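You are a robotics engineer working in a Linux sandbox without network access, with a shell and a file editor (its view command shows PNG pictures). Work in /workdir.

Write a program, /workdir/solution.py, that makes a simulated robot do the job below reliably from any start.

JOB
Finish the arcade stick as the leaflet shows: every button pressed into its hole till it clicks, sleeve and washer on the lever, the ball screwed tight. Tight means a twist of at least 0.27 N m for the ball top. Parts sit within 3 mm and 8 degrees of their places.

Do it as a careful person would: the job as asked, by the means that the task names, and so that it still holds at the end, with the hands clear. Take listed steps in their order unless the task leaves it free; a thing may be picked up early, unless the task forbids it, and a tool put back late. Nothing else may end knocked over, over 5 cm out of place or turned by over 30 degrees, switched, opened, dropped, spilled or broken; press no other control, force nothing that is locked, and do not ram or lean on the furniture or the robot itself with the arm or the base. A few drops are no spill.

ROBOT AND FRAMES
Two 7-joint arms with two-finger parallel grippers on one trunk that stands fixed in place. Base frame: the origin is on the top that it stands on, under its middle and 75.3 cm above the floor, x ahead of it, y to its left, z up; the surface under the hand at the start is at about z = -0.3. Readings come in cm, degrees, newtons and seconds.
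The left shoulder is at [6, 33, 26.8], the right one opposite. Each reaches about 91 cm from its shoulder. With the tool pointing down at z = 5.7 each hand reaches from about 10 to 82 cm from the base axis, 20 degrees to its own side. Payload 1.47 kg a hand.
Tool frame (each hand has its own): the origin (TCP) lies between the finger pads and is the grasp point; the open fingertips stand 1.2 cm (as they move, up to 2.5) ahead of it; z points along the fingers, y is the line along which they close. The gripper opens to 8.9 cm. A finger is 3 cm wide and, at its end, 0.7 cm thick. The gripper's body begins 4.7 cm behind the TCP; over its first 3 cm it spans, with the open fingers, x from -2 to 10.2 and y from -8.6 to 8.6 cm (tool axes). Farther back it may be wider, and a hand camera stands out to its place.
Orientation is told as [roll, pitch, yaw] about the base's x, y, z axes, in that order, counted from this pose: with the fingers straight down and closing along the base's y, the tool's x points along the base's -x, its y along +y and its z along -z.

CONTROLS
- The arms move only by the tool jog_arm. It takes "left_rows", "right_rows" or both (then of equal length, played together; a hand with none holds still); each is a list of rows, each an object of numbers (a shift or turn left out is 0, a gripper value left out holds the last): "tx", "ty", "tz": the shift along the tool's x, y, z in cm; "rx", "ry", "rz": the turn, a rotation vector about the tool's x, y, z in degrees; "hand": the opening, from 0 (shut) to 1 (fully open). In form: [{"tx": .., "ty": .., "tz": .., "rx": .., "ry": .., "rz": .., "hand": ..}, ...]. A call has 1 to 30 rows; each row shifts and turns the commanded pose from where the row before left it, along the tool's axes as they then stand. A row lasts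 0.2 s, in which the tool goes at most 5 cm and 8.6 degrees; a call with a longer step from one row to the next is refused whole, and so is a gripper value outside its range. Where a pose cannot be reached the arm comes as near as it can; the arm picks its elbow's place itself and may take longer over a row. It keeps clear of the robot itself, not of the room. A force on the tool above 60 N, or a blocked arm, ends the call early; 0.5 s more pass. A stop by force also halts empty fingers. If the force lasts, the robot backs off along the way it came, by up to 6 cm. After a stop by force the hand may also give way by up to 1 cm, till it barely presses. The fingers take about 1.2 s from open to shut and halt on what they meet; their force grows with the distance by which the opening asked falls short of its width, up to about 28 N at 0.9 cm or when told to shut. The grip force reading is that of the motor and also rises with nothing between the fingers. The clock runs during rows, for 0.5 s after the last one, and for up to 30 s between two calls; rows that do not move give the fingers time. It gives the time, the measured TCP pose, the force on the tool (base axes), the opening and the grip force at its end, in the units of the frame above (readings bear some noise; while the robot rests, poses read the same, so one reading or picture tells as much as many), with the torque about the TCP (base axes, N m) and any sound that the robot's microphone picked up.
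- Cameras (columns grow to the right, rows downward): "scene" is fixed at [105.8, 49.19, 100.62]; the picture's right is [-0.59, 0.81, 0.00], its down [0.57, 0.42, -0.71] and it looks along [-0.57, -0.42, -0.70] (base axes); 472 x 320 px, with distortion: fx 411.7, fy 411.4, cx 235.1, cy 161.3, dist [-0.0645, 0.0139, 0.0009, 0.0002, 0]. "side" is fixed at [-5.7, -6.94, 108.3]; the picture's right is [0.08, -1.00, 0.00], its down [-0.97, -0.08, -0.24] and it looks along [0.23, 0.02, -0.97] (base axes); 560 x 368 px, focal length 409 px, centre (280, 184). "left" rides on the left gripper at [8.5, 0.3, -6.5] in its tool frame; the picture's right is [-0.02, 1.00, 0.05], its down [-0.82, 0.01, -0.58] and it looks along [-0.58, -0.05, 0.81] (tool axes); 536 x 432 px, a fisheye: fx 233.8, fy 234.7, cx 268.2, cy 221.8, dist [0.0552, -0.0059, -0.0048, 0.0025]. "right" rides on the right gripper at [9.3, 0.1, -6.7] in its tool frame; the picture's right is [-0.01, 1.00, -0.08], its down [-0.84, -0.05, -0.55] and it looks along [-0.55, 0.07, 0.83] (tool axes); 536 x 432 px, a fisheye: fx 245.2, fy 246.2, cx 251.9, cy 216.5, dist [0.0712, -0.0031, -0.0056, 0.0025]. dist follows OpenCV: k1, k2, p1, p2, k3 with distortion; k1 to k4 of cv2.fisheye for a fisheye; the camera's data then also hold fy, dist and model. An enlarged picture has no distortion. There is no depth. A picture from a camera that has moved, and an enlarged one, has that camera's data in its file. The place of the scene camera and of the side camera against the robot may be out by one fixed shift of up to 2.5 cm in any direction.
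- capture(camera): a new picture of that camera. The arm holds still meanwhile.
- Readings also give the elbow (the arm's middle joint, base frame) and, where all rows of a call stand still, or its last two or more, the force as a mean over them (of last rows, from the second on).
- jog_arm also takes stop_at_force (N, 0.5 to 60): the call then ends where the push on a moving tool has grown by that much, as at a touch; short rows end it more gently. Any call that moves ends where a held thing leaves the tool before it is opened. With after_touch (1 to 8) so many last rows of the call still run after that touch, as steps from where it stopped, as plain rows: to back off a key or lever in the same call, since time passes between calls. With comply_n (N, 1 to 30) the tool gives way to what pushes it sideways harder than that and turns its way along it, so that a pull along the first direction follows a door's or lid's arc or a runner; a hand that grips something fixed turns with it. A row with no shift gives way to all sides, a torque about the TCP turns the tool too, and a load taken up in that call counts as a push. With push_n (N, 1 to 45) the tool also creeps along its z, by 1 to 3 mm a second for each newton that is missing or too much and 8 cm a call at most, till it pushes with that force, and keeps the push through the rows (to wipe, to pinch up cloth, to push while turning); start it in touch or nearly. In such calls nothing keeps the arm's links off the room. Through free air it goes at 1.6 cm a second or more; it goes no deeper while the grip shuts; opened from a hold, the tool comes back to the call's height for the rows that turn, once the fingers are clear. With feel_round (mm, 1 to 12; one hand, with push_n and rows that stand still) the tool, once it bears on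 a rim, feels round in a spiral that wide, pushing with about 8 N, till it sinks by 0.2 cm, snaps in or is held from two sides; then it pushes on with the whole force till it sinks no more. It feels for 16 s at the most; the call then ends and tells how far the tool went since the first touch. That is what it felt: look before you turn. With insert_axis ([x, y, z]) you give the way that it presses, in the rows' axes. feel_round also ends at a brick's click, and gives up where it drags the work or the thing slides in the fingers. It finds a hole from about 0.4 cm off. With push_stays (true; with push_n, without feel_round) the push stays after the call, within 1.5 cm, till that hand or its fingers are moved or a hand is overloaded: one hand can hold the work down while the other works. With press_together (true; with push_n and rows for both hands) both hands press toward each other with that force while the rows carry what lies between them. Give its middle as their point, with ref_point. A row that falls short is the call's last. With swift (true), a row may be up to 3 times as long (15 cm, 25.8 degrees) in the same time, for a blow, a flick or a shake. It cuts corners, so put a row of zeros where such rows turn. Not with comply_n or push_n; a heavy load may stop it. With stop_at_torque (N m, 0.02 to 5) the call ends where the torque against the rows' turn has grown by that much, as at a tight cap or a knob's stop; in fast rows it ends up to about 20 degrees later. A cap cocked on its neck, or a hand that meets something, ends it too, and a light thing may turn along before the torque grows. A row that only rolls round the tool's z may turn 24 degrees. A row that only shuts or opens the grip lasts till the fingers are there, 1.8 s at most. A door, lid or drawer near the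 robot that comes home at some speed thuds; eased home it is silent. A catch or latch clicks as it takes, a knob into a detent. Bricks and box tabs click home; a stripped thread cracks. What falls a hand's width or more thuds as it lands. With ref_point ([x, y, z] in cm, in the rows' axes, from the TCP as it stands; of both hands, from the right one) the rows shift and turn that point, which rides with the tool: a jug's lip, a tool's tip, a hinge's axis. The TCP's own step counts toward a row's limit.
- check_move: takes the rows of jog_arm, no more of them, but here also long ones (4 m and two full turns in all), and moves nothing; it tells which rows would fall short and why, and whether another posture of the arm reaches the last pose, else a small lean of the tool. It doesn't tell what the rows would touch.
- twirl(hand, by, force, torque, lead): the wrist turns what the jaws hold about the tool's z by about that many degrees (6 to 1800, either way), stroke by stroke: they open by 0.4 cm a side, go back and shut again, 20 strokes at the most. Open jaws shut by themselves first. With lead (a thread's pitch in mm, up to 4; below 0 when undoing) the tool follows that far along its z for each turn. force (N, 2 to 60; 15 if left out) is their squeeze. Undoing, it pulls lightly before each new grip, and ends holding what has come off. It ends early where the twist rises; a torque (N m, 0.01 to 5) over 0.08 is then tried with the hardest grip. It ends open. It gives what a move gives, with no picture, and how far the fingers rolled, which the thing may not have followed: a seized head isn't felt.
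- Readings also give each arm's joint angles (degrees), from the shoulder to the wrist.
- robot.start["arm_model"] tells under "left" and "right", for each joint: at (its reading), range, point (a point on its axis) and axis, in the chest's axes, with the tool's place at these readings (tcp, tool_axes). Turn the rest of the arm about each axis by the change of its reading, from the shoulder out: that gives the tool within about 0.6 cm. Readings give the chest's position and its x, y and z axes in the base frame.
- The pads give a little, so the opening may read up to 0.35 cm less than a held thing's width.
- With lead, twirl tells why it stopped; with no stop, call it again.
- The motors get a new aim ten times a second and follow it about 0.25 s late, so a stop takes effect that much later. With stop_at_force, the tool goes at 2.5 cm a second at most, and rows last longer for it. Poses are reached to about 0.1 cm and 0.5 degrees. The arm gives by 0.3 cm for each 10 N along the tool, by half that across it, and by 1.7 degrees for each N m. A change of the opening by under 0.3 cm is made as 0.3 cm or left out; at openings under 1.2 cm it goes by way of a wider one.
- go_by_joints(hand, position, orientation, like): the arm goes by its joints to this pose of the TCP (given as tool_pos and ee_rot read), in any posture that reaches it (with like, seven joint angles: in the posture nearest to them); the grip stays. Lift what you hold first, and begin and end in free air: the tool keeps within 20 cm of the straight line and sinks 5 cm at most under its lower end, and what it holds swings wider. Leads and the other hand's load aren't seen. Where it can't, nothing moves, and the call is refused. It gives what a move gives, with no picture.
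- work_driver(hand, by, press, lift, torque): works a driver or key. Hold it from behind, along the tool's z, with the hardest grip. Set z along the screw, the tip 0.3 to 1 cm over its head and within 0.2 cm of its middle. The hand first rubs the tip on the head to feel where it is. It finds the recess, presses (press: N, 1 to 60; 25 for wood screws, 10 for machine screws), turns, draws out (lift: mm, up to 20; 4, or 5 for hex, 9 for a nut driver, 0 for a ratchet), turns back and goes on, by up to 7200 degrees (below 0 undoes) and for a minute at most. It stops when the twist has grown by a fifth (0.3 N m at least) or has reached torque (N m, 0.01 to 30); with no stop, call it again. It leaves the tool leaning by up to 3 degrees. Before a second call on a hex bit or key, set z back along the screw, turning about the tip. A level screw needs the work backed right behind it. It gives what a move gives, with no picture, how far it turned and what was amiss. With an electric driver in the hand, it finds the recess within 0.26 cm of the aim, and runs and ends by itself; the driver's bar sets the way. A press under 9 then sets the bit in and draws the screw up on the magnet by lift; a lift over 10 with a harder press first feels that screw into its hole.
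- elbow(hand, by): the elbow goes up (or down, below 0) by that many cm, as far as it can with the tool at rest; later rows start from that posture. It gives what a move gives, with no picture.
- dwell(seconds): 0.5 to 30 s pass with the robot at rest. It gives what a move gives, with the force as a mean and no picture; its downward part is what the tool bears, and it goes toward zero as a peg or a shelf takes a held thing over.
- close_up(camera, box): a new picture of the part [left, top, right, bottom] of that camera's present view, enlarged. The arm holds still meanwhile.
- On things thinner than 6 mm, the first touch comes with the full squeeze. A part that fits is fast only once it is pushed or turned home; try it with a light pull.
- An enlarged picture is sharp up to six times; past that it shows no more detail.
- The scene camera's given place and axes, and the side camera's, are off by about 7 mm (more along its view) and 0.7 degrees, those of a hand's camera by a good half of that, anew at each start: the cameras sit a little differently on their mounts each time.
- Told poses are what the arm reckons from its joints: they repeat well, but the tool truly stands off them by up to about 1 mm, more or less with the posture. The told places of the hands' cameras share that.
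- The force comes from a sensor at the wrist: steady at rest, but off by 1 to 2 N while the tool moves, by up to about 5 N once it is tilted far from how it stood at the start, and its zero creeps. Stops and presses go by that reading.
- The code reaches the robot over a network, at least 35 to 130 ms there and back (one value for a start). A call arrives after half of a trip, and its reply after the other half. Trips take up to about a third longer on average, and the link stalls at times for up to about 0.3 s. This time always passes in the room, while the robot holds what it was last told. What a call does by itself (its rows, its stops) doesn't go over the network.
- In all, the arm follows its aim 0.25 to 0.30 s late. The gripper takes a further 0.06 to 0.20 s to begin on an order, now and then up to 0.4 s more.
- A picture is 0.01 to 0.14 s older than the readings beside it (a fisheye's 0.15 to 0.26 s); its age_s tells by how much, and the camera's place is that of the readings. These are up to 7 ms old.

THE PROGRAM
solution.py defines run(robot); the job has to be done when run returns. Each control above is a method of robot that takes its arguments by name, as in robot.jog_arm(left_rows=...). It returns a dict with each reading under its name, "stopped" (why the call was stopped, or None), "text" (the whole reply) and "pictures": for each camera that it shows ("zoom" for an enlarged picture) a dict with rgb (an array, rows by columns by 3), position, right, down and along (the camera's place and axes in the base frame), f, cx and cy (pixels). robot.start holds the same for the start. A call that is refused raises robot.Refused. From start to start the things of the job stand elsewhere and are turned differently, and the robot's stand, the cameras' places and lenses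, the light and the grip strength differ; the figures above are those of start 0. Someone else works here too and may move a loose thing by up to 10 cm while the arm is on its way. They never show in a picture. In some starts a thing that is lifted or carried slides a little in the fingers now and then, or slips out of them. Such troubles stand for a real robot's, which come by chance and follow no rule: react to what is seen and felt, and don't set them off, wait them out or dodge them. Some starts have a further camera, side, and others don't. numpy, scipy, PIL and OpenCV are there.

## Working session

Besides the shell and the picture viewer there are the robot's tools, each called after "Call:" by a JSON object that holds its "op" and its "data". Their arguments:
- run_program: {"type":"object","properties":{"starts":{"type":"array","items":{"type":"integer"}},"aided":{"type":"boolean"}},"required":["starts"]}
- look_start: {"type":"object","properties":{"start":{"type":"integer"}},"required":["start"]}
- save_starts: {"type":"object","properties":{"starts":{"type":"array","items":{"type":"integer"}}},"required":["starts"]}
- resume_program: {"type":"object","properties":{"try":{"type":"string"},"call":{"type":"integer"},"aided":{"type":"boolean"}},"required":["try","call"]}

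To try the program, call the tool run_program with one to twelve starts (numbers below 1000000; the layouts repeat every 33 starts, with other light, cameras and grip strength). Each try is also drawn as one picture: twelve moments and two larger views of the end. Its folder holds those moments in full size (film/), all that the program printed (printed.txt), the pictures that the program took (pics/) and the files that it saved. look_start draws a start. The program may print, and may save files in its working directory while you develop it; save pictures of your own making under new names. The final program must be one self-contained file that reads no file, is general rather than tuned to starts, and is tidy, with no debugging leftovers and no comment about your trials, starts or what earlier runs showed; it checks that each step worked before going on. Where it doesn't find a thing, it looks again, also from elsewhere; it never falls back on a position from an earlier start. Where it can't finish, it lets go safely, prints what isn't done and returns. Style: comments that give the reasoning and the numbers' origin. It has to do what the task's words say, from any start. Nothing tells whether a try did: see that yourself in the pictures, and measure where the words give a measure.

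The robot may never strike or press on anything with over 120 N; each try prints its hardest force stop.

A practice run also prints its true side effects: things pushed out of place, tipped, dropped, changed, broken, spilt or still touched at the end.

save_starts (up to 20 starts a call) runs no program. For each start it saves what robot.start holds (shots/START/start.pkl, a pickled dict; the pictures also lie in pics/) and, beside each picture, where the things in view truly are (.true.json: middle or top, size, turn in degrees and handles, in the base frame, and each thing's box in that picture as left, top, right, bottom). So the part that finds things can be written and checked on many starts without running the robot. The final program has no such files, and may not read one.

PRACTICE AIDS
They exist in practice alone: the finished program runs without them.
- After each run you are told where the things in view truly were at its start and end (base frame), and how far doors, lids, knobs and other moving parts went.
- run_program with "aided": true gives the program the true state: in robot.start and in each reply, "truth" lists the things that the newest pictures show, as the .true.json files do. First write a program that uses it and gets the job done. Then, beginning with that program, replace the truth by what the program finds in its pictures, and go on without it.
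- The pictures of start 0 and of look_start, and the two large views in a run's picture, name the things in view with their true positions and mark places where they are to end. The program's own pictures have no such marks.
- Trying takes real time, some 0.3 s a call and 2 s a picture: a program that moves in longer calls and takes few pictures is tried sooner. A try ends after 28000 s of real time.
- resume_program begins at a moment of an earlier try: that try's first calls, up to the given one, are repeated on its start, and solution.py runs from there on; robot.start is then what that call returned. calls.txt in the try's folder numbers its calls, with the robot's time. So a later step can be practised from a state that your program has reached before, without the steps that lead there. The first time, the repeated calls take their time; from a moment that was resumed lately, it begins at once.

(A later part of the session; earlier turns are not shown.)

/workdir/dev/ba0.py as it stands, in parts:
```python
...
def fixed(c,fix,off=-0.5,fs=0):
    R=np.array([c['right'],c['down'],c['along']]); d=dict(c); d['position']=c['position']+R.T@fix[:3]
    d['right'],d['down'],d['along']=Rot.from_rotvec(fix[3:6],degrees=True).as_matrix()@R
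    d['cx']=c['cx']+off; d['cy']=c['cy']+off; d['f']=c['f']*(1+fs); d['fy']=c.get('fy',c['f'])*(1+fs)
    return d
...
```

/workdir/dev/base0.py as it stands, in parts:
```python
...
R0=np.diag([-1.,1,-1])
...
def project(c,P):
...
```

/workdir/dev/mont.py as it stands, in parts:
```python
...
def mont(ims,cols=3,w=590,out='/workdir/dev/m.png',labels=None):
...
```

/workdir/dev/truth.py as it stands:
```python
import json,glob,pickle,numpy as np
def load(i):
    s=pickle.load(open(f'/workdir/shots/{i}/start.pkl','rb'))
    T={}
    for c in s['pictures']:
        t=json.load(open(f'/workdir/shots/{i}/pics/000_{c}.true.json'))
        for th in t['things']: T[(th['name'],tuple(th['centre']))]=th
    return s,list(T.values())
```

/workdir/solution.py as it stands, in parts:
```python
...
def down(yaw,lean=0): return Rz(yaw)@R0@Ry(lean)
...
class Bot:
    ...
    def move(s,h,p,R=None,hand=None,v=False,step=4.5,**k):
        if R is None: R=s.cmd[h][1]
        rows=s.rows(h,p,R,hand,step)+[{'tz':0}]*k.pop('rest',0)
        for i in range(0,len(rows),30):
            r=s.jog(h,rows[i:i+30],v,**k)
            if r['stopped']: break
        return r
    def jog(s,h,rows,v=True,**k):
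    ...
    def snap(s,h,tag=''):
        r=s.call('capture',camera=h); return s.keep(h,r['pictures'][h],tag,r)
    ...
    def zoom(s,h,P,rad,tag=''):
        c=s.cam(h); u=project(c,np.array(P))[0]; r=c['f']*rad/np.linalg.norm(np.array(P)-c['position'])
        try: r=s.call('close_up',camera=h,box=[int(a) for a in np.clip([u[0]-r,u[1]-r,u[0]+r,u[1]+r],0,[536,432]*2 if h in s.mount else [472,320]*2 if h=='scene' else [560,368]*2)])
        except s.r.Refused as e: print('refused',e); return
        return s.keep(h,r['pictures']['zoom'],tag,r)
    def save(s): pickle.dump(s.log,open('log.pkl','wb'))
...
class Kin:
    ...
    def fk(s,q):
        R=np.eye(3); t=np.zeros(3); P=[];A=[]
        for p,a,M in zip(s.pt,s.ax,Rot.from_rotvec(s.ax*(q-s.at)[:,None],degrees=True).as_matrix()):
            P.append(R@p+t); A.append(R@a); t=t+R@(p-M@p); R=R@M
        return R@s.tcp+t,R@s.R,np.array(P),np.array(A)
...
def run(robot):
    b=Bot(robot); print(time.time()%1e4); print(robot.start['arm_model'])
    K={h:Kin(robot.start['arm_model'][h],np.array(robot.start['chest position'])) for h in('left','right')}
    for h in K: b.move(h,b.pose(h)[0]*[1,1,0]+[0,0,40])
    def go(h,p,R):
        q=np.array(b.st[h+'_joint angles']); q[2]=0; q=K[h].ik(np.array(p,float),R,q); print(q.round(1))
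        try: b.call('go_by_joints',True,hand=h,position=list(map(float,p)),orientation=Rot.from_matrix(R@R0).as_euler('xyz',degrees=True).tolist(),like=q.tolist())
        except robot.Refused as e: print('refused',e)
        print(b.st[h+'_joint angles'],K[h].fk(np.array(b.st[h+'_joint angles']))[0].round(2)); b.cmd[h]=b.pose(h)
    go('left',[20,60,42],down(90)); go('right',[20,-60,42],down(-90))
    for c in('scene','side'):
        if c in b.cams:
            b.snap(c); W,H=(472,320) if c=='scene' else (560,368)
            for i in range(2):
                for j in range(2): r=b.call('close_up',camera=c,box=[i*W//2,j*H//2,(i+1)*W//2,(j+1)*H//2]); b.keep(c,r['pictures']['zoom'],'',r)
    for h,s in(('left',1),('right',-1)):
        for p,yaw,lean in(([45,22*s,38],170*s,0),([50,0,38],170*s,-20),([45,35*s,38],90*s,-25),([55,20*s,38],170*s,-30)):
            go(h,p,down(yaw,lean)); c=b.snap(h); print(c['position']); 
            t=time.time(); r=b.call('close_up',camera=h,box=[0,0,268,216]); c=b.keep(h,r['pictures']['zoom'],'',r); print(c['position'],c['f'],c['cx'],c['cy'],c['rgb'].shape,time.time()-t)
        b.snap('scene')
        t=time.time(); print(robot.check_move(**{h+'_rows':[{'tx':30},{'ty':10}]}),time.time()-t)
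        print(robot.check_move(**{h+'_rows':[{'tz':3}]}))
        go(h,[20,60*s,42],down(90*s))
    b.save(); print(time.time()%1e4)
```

View /workdir/dev/m.png

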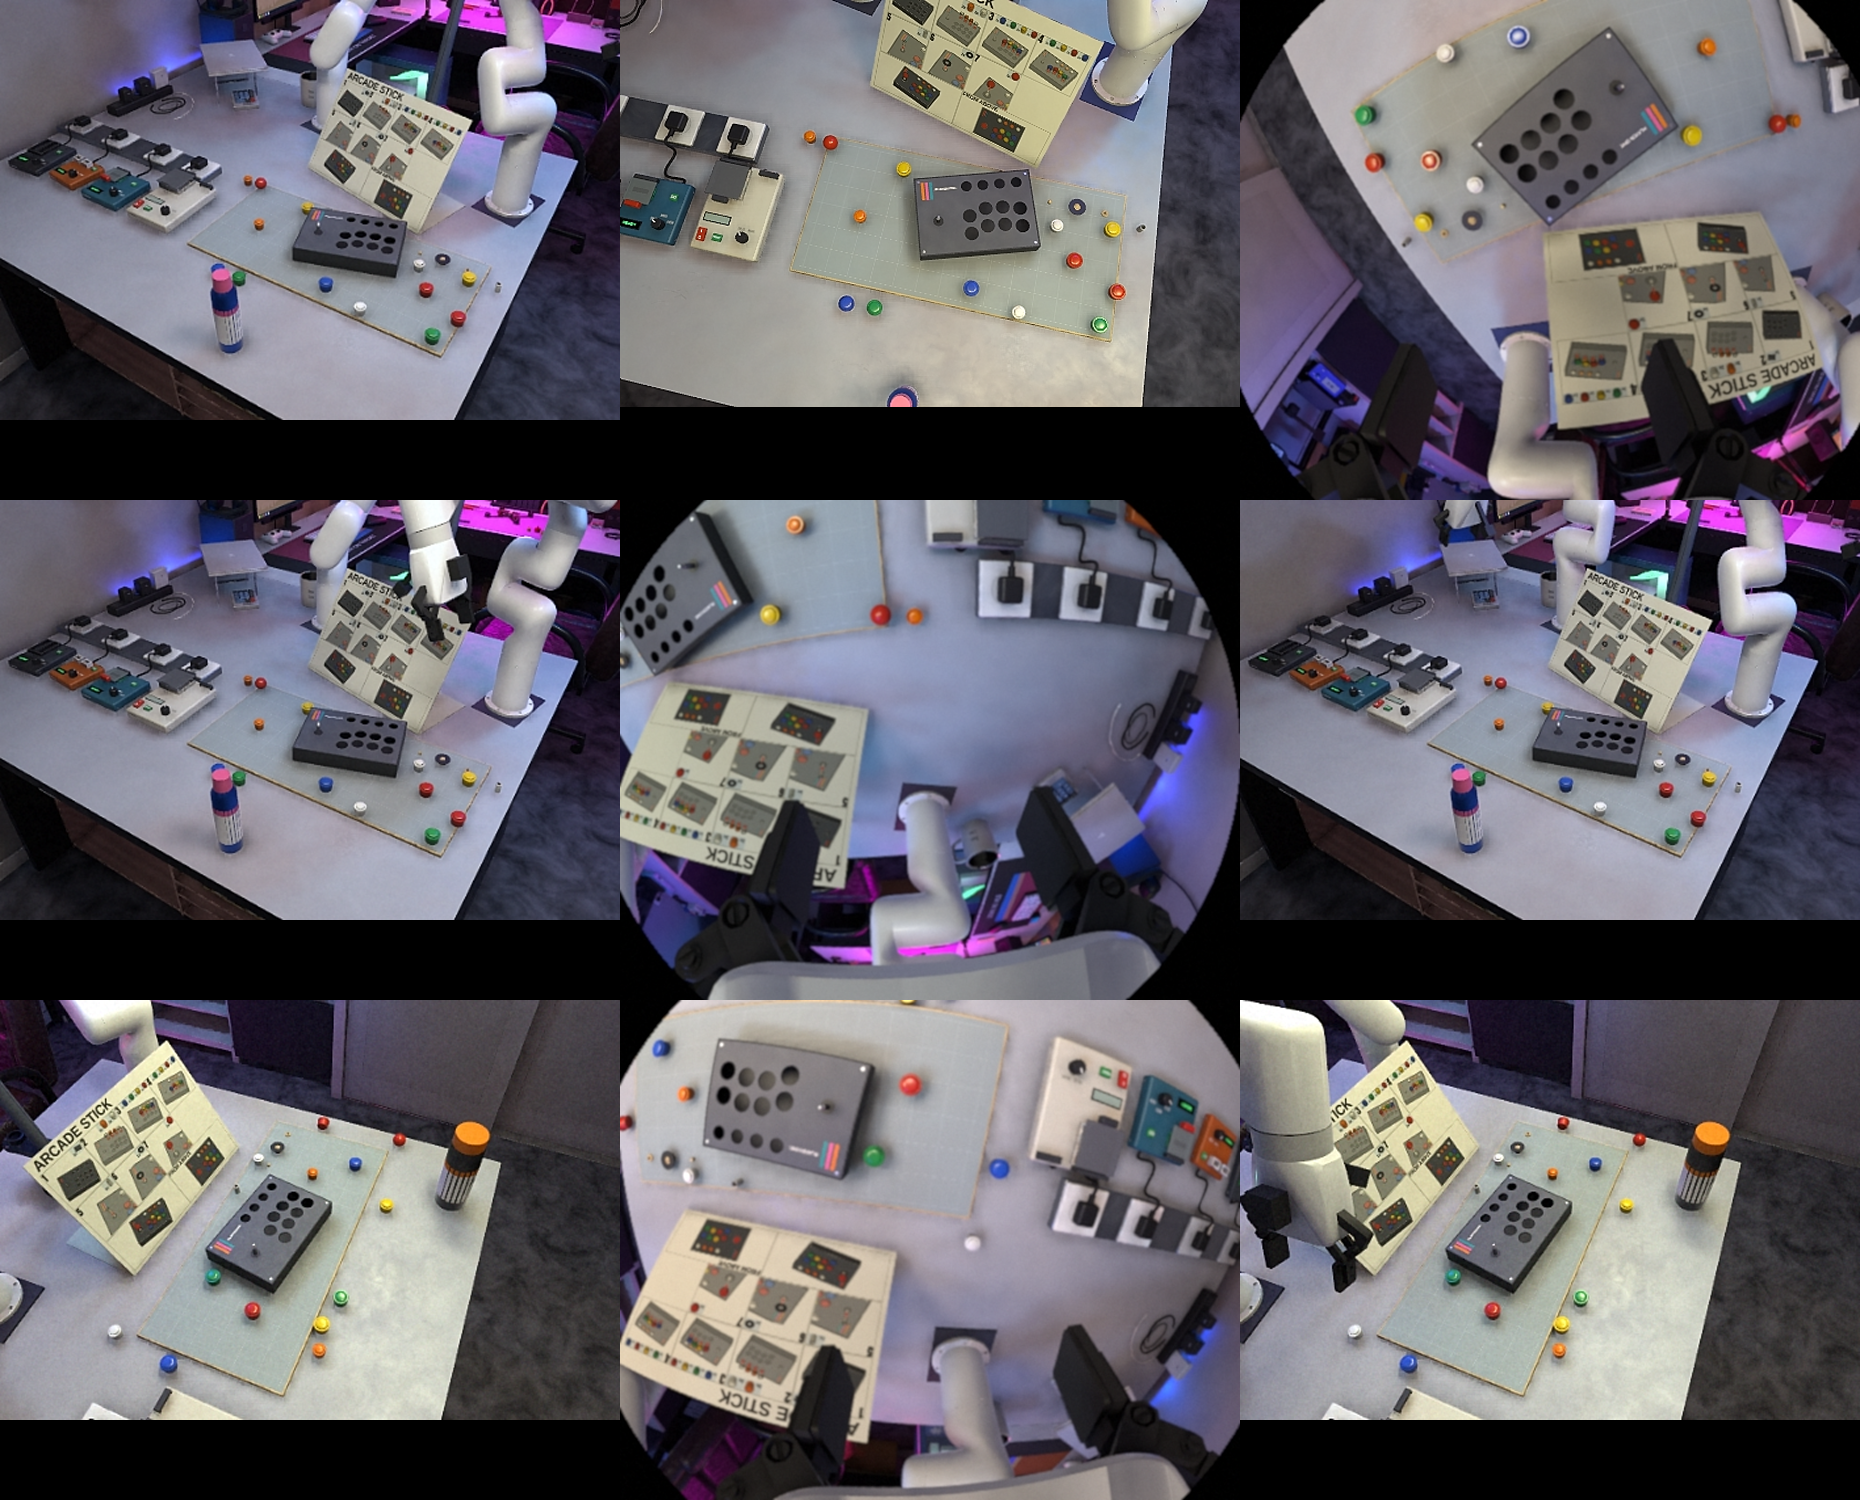

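```bash
cd /workdir; sed -n 2p runs/009_start32/printed.txt | cut -c1-10; python3 - <<'E'
import sys; sys.path.insert(0,'/workdir/dev')
from base0 import *; from mont import mont
from scipy.optimize import least_squares
np.set_printoptions(precision=2,suppress=True)
L=pickle.load(open('/workdir/runs/009_start32/log.pkl','rb'))
sc=lambda u:(L[0],np.array(u)/1.3136); le=lambda u:(L[10],(np.array(u)-[1240,0])/1.1567); ri=lambda u:(L[19],(np.array(u)-[620,500])/1.1567); si=lambda u:(L[5],(np.array(u)-[620,0])/(620/560))
def tri(*o): return least_squares(lambda P:np.concatenate([project(c,P)[0]-u for c,u in o]),[30,0,5]).x
TL=tri(sc((347,66)),le((1828,385)),ri((848,887))); TR=tri(sc((474,119)),le((1560,428)),si((1104,42))); BR=tri(sc((424,233)),le((1545,228)),ri((665,684))); BL=tri(sc((306,167)),le((1760,211)),ri((869,707)))
print(TL,TR,BR,BL,np.linalg.norm(BR-BL),np.linalg.norm(TL-BL))
u=(BR-BL)/np.linalg.norm(BR-BL); v=(TL-BL+TR-BR); v-=u*(u@v); v/=np.linalg.norm(v); print(np.degrees(np.arcsin(v[2])))
X,Y=np.meshgrid(np.arange(-2,42,.05),np.arange(34,-2,-.05)); P=BL+X.reshape(-1,1)*u+Y.reshape(-1,1)*v
im=np.zeros((*X.shape,3),'u1')
for c in L[1:5]: im=np.maximum(im,cv2.remap(c['rgb'][...,::-1],project(c,P).reshape(*X.shape,2).astype('f4'),None,cv2.INTER_CUBIC))
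for x in range(0,42,5):
    for y in range(0,34,5): cv2.circle(im,(int((x+2)*20),int((34-y)*20)),2,(255,0,255),-1)
M=[tri(si(a),sc(b)) for a,b in(((822,139),(253,180)),((1127,196),(491,267)),((1108,341),(442,356)),((791,269),(187,244)))]
print(np.array(M),[np.linalg.norm(M[i]-M[i-1]).round(1) for i in range(4)])
from truth import load
s=load(0)[0]; s2=load(14)[0]
mont([im,s['pictures']['scene']['rgb'][...,::-1].copy()],2,900)
import ast
for i in (0,14):
  m=load(i)[0]['arm_model']
  for h in m:
    k=m[h]; R=np.eye(3); t=np.zeros(3); P=[];A=[]
    for p,a,q in zip(np.array(k['point']),np.array(k['axis']),k['at']):
        Mx=Rot.from_rotvec(-a*q,degrees=True).as_matrix(); P.append(R@p+t); A.append(R@a); t=t+R@(p-Mx@p); R=R@Mx
    print(h,np.round(P,2).tolist(),np.round(A,2).tolist(),R@k['tcp']+t,(R@np.array(k['tool_axes']).T).round(2).tolist())
  break
E
```

```text
{'left': {
[ 14.85 -17.23  27.72] [19.26 25.1  27.  ] [34.87 23.65  2.34] [ 32.15 -17.64   1.98] 41.38260282522507 31.015655800346973
56.8222726116757
[[ 50.69 -17.9    7.73]
 [ 33.56  43.47   3.76]
 [ 62.28  49.83   3.08]
 [ 76.57 -11.01   4.68]] [np.float64(27.0), np.float64(63.8), np.float64(29.4), np.float64(62.5)]
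left [[6.0, 33.0, 0.0], [6.0, 33.0, 0.0], [6.0, 33.0, 29.31], [11.24, 33.0, 29.3], [3.49, 33.0, 63.56], [3.49, 33.0, 63.56], [-4.1, 33.0, 73.25]] [[0.0, 0.0, -1.0], [0.0, 1.0, 0.0], [0.0, -0.0, -1.0], [-0.0, 1.0, 0.0], [-0.0, 0.0, -1.0], [-0.0, 1.0, 0.0], [-0.0, 0.0, -1.0]] [-4.1  33.   88.23] [[-1.0, 0.0, 0.0], [-0.0, -1.0, -0.0], [0.0, -0.0, 1.0]]
right [[6.0, -33.0, 0.0], [6.0, -33.0, 0.0], [6.0, -33.0, 29.3], [11.25, -33.0, 29.3], [3.5, -33.0, 63.55], [3.5, -33.0, 63.55], [-4.1, -33.0, 73.25]] [[0.0, 0.0, 1.0], [0.0, 1.0, 0.0], [0.0, 0.0, 1.0], [0.0, 1.0, 0.0], [-0.0, -0.0, 1.0], [0.0, 1.0, -0.0], [-0.0, 0.0, 1.0]] [ -4.1  -32.99  88.23] [[-1.0, -0.0, -0.0], [0.0, -1.0, 0.0], [-0.0, 0.0, 1.0]]
```

View /workdir/dev/m.png

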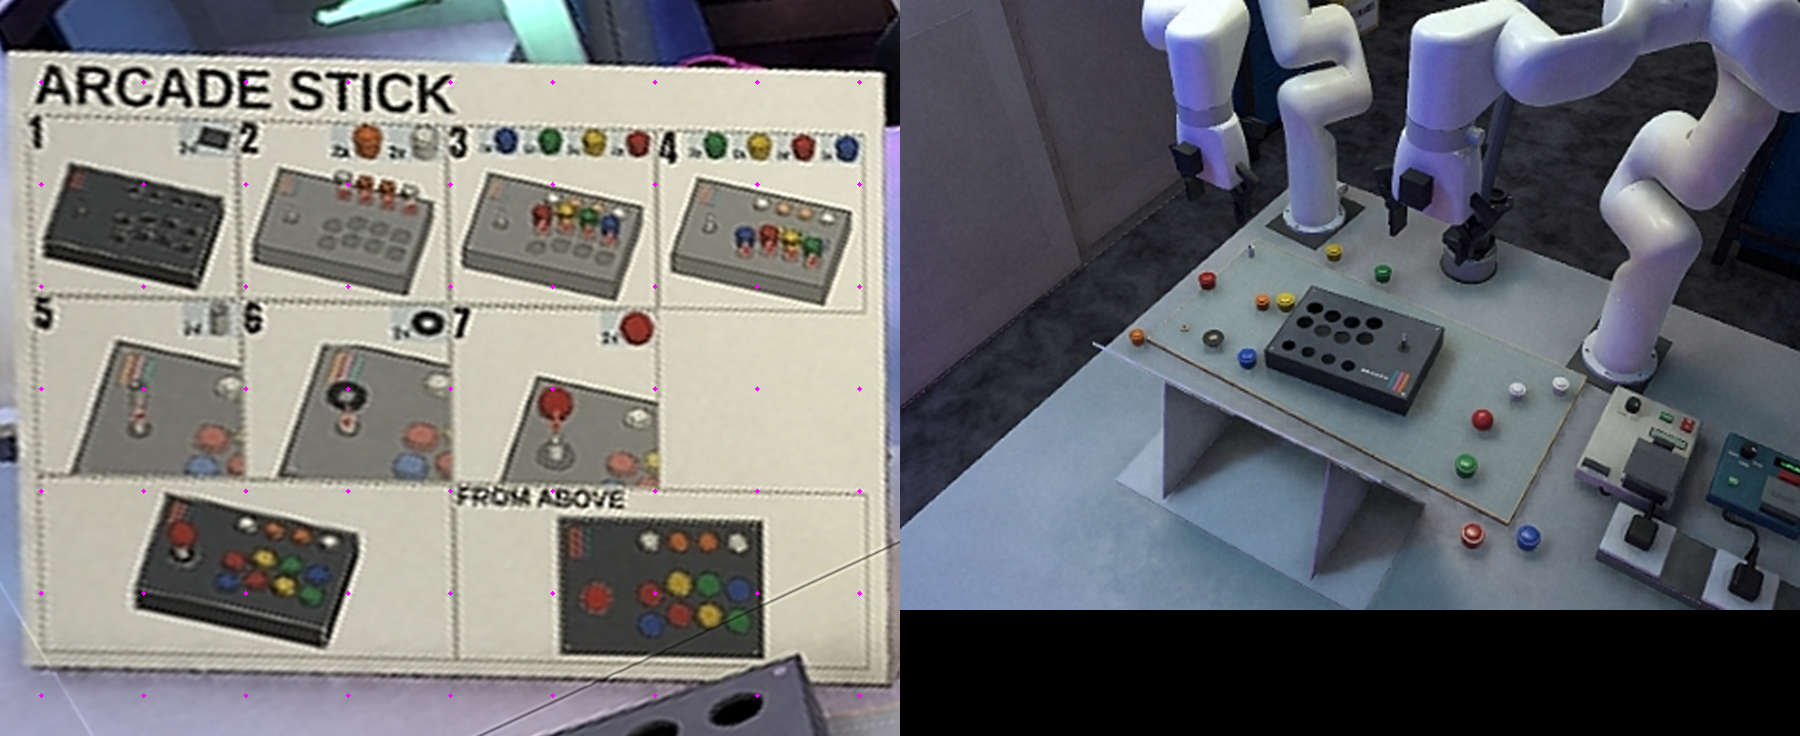

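```bash
cd /workdir
cat > dev/armfit.py <<'E'
import sys; sys.path.insert(0,'/workdir/dev')
from base0 import *; from mont import mont; from truth import *; from ba0 import fixed
from scipy.optimize import least_squares
S=[(0,0,0,-22,5.6),(0,0,0,-16,5.2),(1,0,0,-10,5),(1,0,1,-3,5.2),(1,0,5,0,5),(2,0,9,0,5),(2,0,8,6,5),(2,0,4,12,5),(2,0,0,18,4.8),(3,1,0,22,4.6),(3,4,-1,28,4.8),(3,5.25,-4,29.3,4.5),
(4,5.25,-8,29.3,4.5),(4,2,-7,35,4.5),(4,-1.5,-3,41,4.4),(4,-2.5,0,46,4.2),(5,-2.5,1,50,4.2),(5,-2.5,5,56,3.8),(5,-2.5,7,63.5,4),(6,-2.5,3,63.5,4),(6,-6,0,63.5,4),(6,-10.1,0,64,4.2),(6,-10.1,0,70,4)]
def draw(i,cam):
    s,_=load(i); c=s['pictures'][cam]; T=[t for t in json.load(open(f'/workdir/shots/{i}/pics/000_{cam}.true.json'))['things'] if 'case' not in t['name']]
    P=np.array([t['centre'] for t in T]); B=np.array([t['box'] for t in T]); U=(B[:,:2]+B[:,2:])/2
    fx=least_squares(lambda f:np.r_[(project(fixed(c,f,0),P)-U).ravel(),f*.3],np.zeros(6),loss='soft_l1').x; c=fixed(c,fx,0)
    im=cv2.resize(c['rgb'][...,::-1],None,fx=2,fy=2,interpolation=cv2.INTER_CUBIC)
    for h,k in s['arm_model'].items():
        R=np.eye(3); t=np.zeros(3); F=[(R,t)]
        for p,a,q in zip(np.array(k['point']),np.array(k['axis']),k['at']):
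            M=Rot.from_rotvec(-a*q,degrees=True).as_matrix(); t=t+R@(p-M@p); R=R@M; F.append((R,t))
        for j,x,y,z,r in S:
            R,t=F[j]; X=R.T@(np.array([x,y,z])+k['point'][0]-t)+s['chest position']; d=(X-c['position'])@c['along']
            u=project(c,X)[0]*2
            if abs(u).max()<3000: cv2.circle(im,tuple(map(int,u)),int(2*r*c['f']/d),(0,255,0),1)
        Rt=np.array(k['tool_axes']).T; p=np.array(k['tcp'])+s['chest position']
        for lo,hi in BOX:
            C=np.array([[x,y,z] for x in(lo[0],hi[0]) for y in(lo[1],hi[1]) for z in(lo[2],hi[2])]); u=(project(c,C@Rt.T+p)*2).astype(int)
            for a in range(8):
                for b in(1,2,4):
                    if not a&b: cv2.line(im,tuple(map(int,u[a])),tuple(map(int,u[a|b])),(0,0,255),1)
    return im
BOX=[((-1.5,4.45,-3),(1.5,5.15,1.2)),((-1.5,-5.15,-3),(1.5,-4.45,1.2)),((-2,-8.6,-7.7),(10.2,8.6,-4.7))]
if __name__=='__main__': mont([draw(0,'scene'),draw(1,'scene'),draw(14,'side'),draw(1,'side')],2,944)
E
python3 dev/armfit.py
```

```text
Traceback (most recent call last):
  File "/workdir/dev/armfit.py", line 27, in <module>
    if __name__=='__main__': mont([draw(0,'scene'),draw(1,'scene'),draw(14,'side'),draw(1,'side')],2,944)
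                                                                   ~~~~^^^^^^^^^^^
  File "/workdir/dev/armfit.py", line 8, in draw
    P=np.array([t['centre'] for t in T]); B=np.array([t['box'] for t in T]); U=(B[:,:2]+B[:,2:])/2
                                                      ~^^^^^^^
KeyError: 'box'
```

View /workdir/dev/m.png

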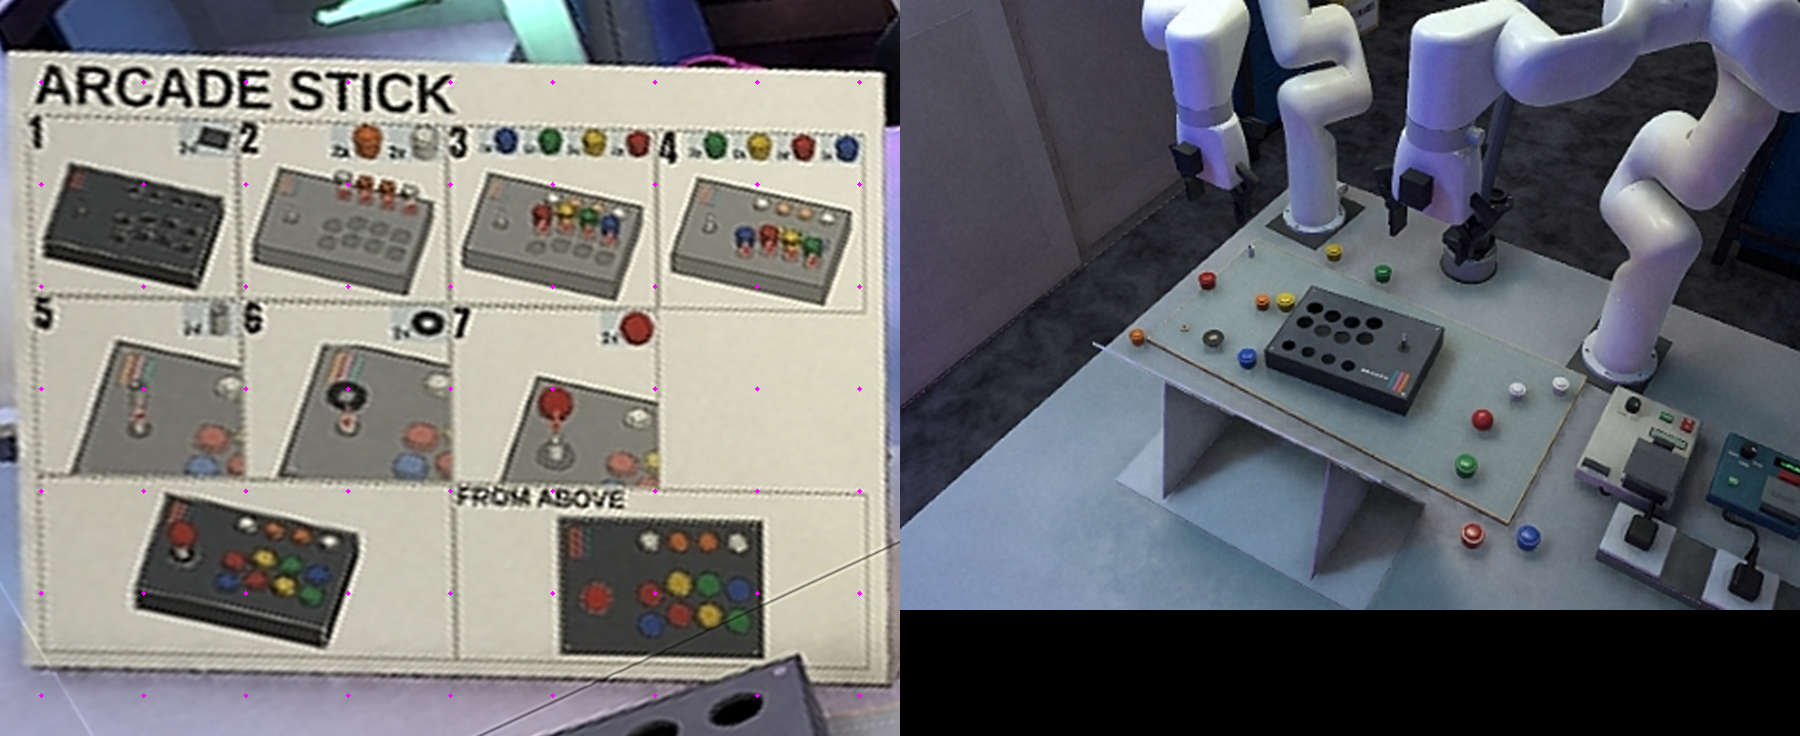

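```bash
cd /workdir; sed -i "s/if 'case' not in t\['name'\]\]/if 'case' not in t['name'] and 'box' in t]/; s/,2,944)/,2,800)/" dev/armfit.py; python3 dev/armfit.py
```

```text
(no output)
```

View /workdir/dev/m.png

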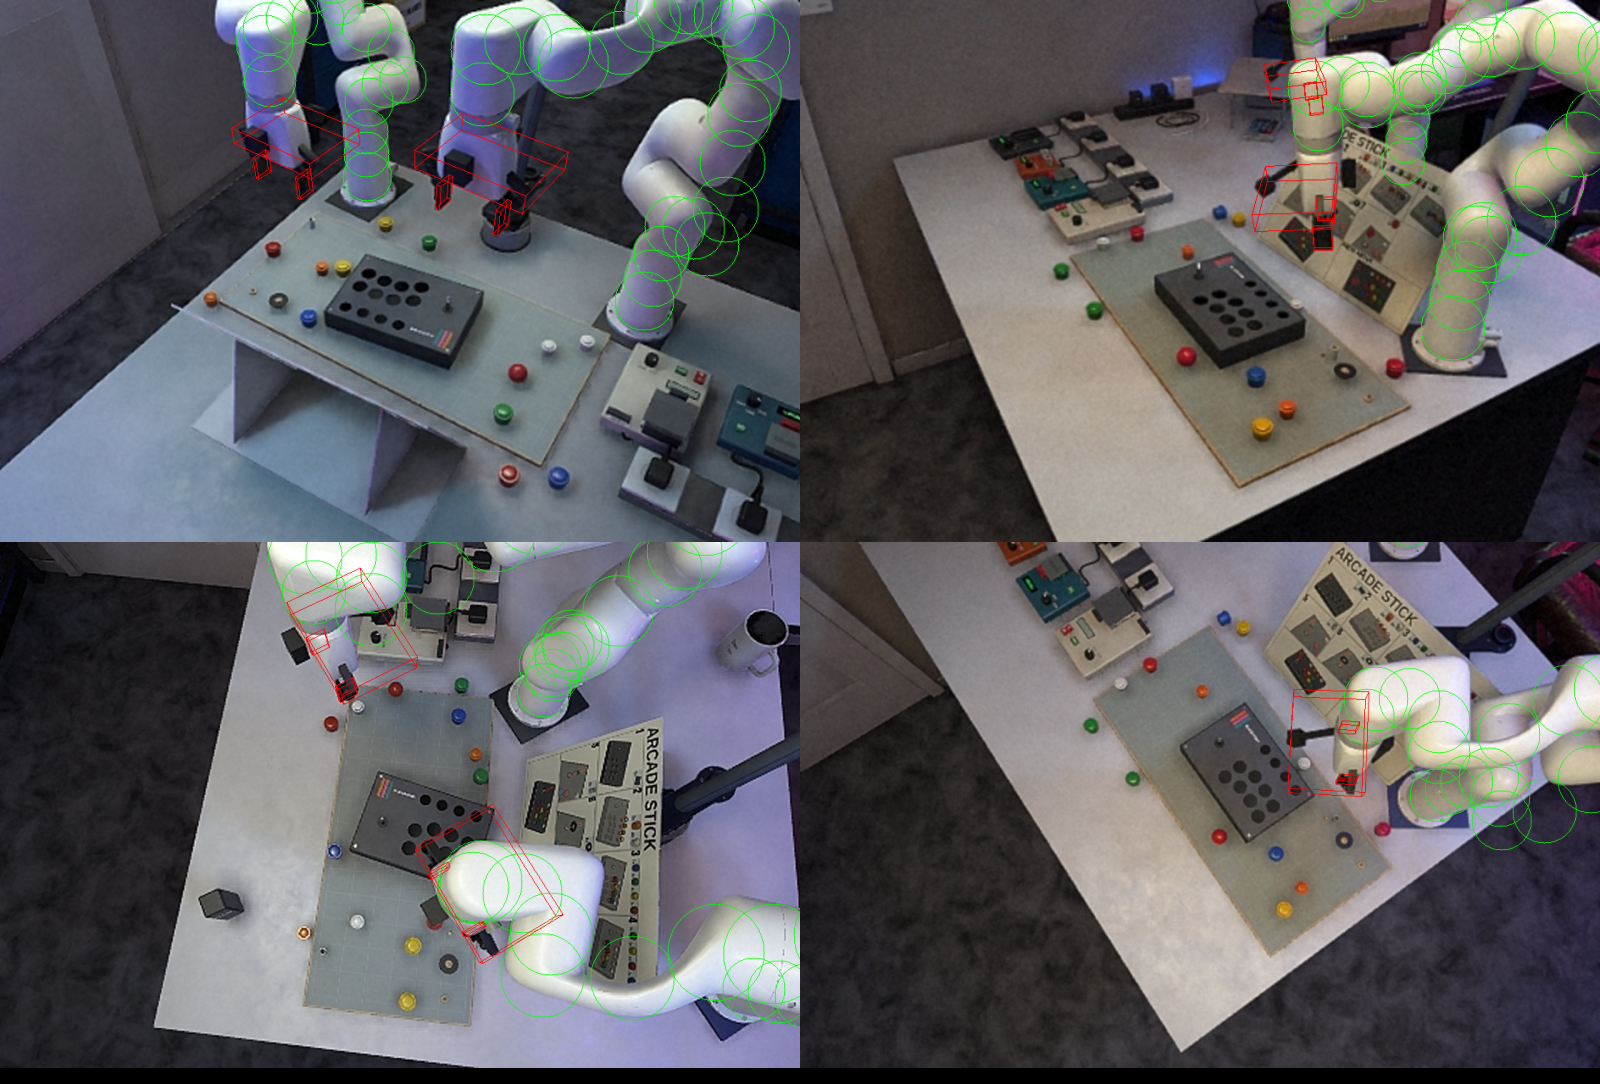

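```bash
cd /workdir; python3 - <<'E'
t=open('/workdir/solution.py').read()
t=t[:t.index("    go('left',[20,60,42]")].replace("; print(time.time()%1e4); print(robot.start['arm_model'])","").replace("; print(q.round(1))","").replace("'go_by_joints',True,","'go_by_joints',False,").replace("print(b.st[h+'_joint angles'],K[h].fk(np.array(b.st[h+'_joint angles']))[0].round(2)); ","")
t+='''    go('right',[20,-60,42],down(-90))
    C=b.cams['scene']['position']
    for h in ('left','right'):
        p=np.array([48,12.,22]); v=p+[0,0,9]-C; v/=np.linalg.norm(v); z=-np.array([0,0,1.]); z-=v*(v@z); z/=np.linalg.norm(z); w=np.cross(v,z)
        for R,ops in ((np.c_[w,v,z],[.4]),(np.c_[v,-w,z],[0,.4,1] if h=='left' else [.4])):
            go(h,p,R)
            for o in ops:
                b.jog(h,[{'hand':o}],False); b.zoom('scene',p-z*8,14,h)
        b.move(h,p+[0,0,14]); s=1 if h=='left' else -1
        go(h,[62,33*s*.3,18],down(s*150)); b.snap('side'); b.snap('scene')
        b.move(h,[55,33*s*.3,36]); go(h,[20,60*s,42],down(90*s))
    b.save()
'''
open('/workdir/solution.py','w').write(t)
E
```

```text
(no output)
```

Call:
{"op": "run_program", "data": {"starts": [17]}}

```text
start 17: the program ran to its end; ended at 53 s after 31 calls; force stops 0; side effects: none; picture: runs/010_start17/film.png
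truly, at the start (base frame, cm): arcade stick case middle [44.9, -2.5, 4.3], turned 76.0 degrees; shaft sleeve middle [34.7, 11.7, 1.7], turned -177.0 degrees; dust washer middle [40.9, 22.9, 1.8], turned -90.0 degrees; large red pushbutton middle [61.8, 0.7, 1.8], turned -21.0 degrees; large yellow pushbutton middle [39.9, -32.3, 1.8], turned -152.0 degrees; large green pushbutton middle [21.9, -29.1, 0.9], turned -157.0 degrees; large blue pushbutton middle [52.6, 17.8, 1.8], turned 84.0 degrees; large blue pushbutton middle [50.5, -26.0, 1.8], turned 89.0 degrees; large red pushbutton middle [64.5, -12.3, 0.9], turned -68.0 degrees; large yellow pushbutton middle [40.8, 37.0, 0.9], turned 2.0 degrees; large green pushbutton middle [48.2, -19.2, 1.8], turned -167.0 degrees; small white pushbutton middle [56.5, 19.7, 1.8], turned -135.0 degrees; small orange pushbutton middle [32.0, -1.2, 1.8], turned 149.0 degrees; small orange pushbutton middle [47.0, 35.2, 0.9], turned 22.0 degrees; small white pushbutton middle [44.5, -37.9, 0.9], turned -103.0 degrees; ball top middle [41.9, 15.8, 2.1], turned -63.0 degrees
truly, at the end (base frame, cm): arcade stick case middle [44.9, -2.5, 4.3], turned 76.0 degrees; shaft sleeve middle [34.7, 11.7, 1.7], turned -177.0 degrees; dust washer middle [40.9, 22.9, 1.8], turned -90.0 degrees; large red pushbutton middle [61.8, 0.7, 1.8], turned -21.0 degrees; large yellow pushbutton middle [39.9, -32.3, 1.8], turned -152.0 degrees; large green pushbutton middle [21.9, -29.1, 0.9], turned -157.0 degrees; large blue pushbutton middle [52.6, 17.8, 1.8], turned 84.0 degrees; large blue pushbutton middle [50.5, -26.0, 1.8], turned 89.0 degrees; large red pushbutton middle [64.5, -12.3, 0.9], turned -68.0 degrees; large yellow pushbutton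 middle [40.8, 37.0, 0.9], turned 2.0 degrees; large green pushbutton middle [48.2, -19.2, 1.8], turned -167.0 degrees; small white pushbutton middle [56.5, 19.7, 1.8], turned -135.0 degrees; small orange pushbutton middle [32.0, -1.2, 1.8], turned 149.0 degrees; small orange pushbutton middle [47.0, 35.2, 0.9], turned 22.0 degrees; small white pushbutton middle [44.5, -37.9, 0.9], turned -103.0 degrees; ball top middle [41.9, 15.8, 2.1], turned -63.0 degrees
```

```bash
cd /workdir; cat > /tmp/g.py <<'E'
import sys; sys.path.insert(0,'/workdir/dev')
from armfit import *
import glob
L=pickle.load(open(sorted(glob.glob('/workdir/runs/*_start17'))[-1]+'/log.pkl','rb'))
def camfix(i,cam):
    s,_=load(i); c=s['pictures'][cam]; T=[t for t in json.load(open(f'/workdir/shots/{i}/pics/000_{cam}.true.json'))['things'] if 'case' not in t['name'] and 'box' in t]
    P=np.array([t['centre'] for t in T]); B=np.array([t['box'] for t in T]); U=(B[:,:2]+B[:,2:])/2
    return least_squares(lambda f:np.r_[(project(fixed(c,f,0),P)-U).ravel(),f*.3],np.zeros(6),loss='soft_l1').x
fx=camfix(17,'scene'); ims=[]
for l in L:
    if l['tag'] not in('left','right'): continue
    h=l['tag']; c=fixed(l,fx); p=np.array(l['state'][h+'_tool_pos']); R=Rot.from_euler('xyz',l['state'][h+'_ee_rot'],degrees=True).as_matrix()@R0
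    k=int(abs(R[:,0]@c['along'])>.6)
    X,Z=np.meshgrid(np.arange(-13,13,.05),np.arange(-21,4,.05)); P=p+X.reshape(-1,1)*R[:,k]+Z.reshape(-1,1)*R[:,2]
    im=cv2.remap(c['rgb'][...,::-1],project(c,P).reshape(*X.shape,2).astype('f4'),None,cv2.INTER_CUBIC); im=(255*(im/255)**.6).astype('u1')
    for x in range(-12,13,2):
        for z in range(-20,4,2): cv2.circle(im,((x+13)*20,(z+21)*20),3 if x%10==0 and z%10==0 else 1,(0,0,255),-1)
    ims.append(im)
if __name__=='__main__': mont(ims,3,520)
E
python3 /tmp/g.py
```

```text
(no output)
```

View /workdir/dev/m.png

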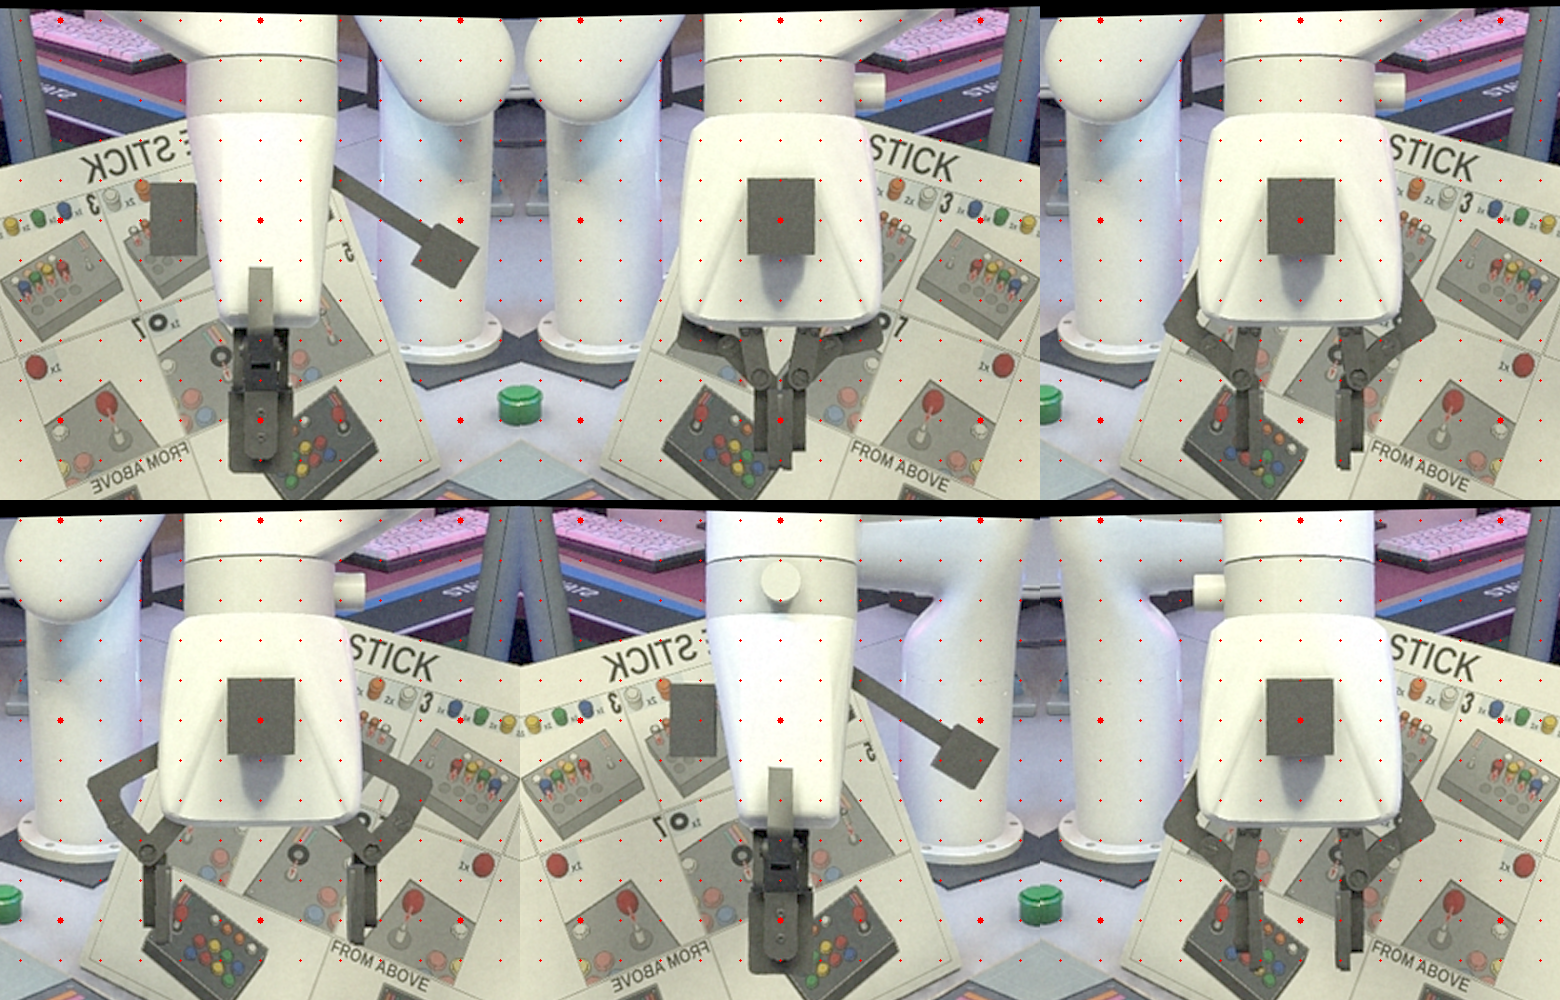

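```bash
cd /workdir
sed -i 's/X=R.T@(np.array(\[x,y,z\])/X=R.T@(np.array([x,y*(1 if h=="right" else -1),z])/' dev/armfit.py
python3 - <<'E'
s=open('/workdir/dev/armfit.py').read()
a=s.index('S=[(0,0,0'); b=s.index('def draw')
s=s[:a]+'''S=[(0,0,0,-22,5.6),(0,0,0,-16,5.2),(1,0,0,-10,5),(1,0,1,-3,5.2),(1,0,5,0,5),(2,0,9,0,5),(2,0,8,6,5),(2,0,4,12,5),(2,0,0,18,4.8),(3,1,0,22,4.6),(3,4,1,28,4.8),(3,5.25,4,29.3,4.5),
(4,5.25,8,29.3,4.5),(4,2,7,35,4.5),(4,-1.5,3,41,4.4),(4,-2.5,0,46,4.2),(5,-2.5,3,51,4),(5,-2.5,6,57,3.8),(5,-2.5,5,63.5,4.5),(6,-2.5,-1,63.5,4.8),(6,-6,0,63.5,4),(6,-10.1,0,64,4.5),(6,-10.1,0,70,4)]
'''+s[b:]
s=s.replace("[draw(0,'scene'),draw(1,'scene'),draw(14,'side'),draw(1,'side')],2,800","[draw(0,'scene')[:400,250:],draw(0,'side')[:640],draw(14,'side')[200:,400:],draw(1,'side')[:500,500:],draw(26,'side'),draw(28,'side')],3,600").replace("for lo,hi in BOX:","for lo,hi in []:")
open('/workdir/dev/armfit.py','w').write(s)
E
python3 dev/armfit.py
```

```text
(no output)
```

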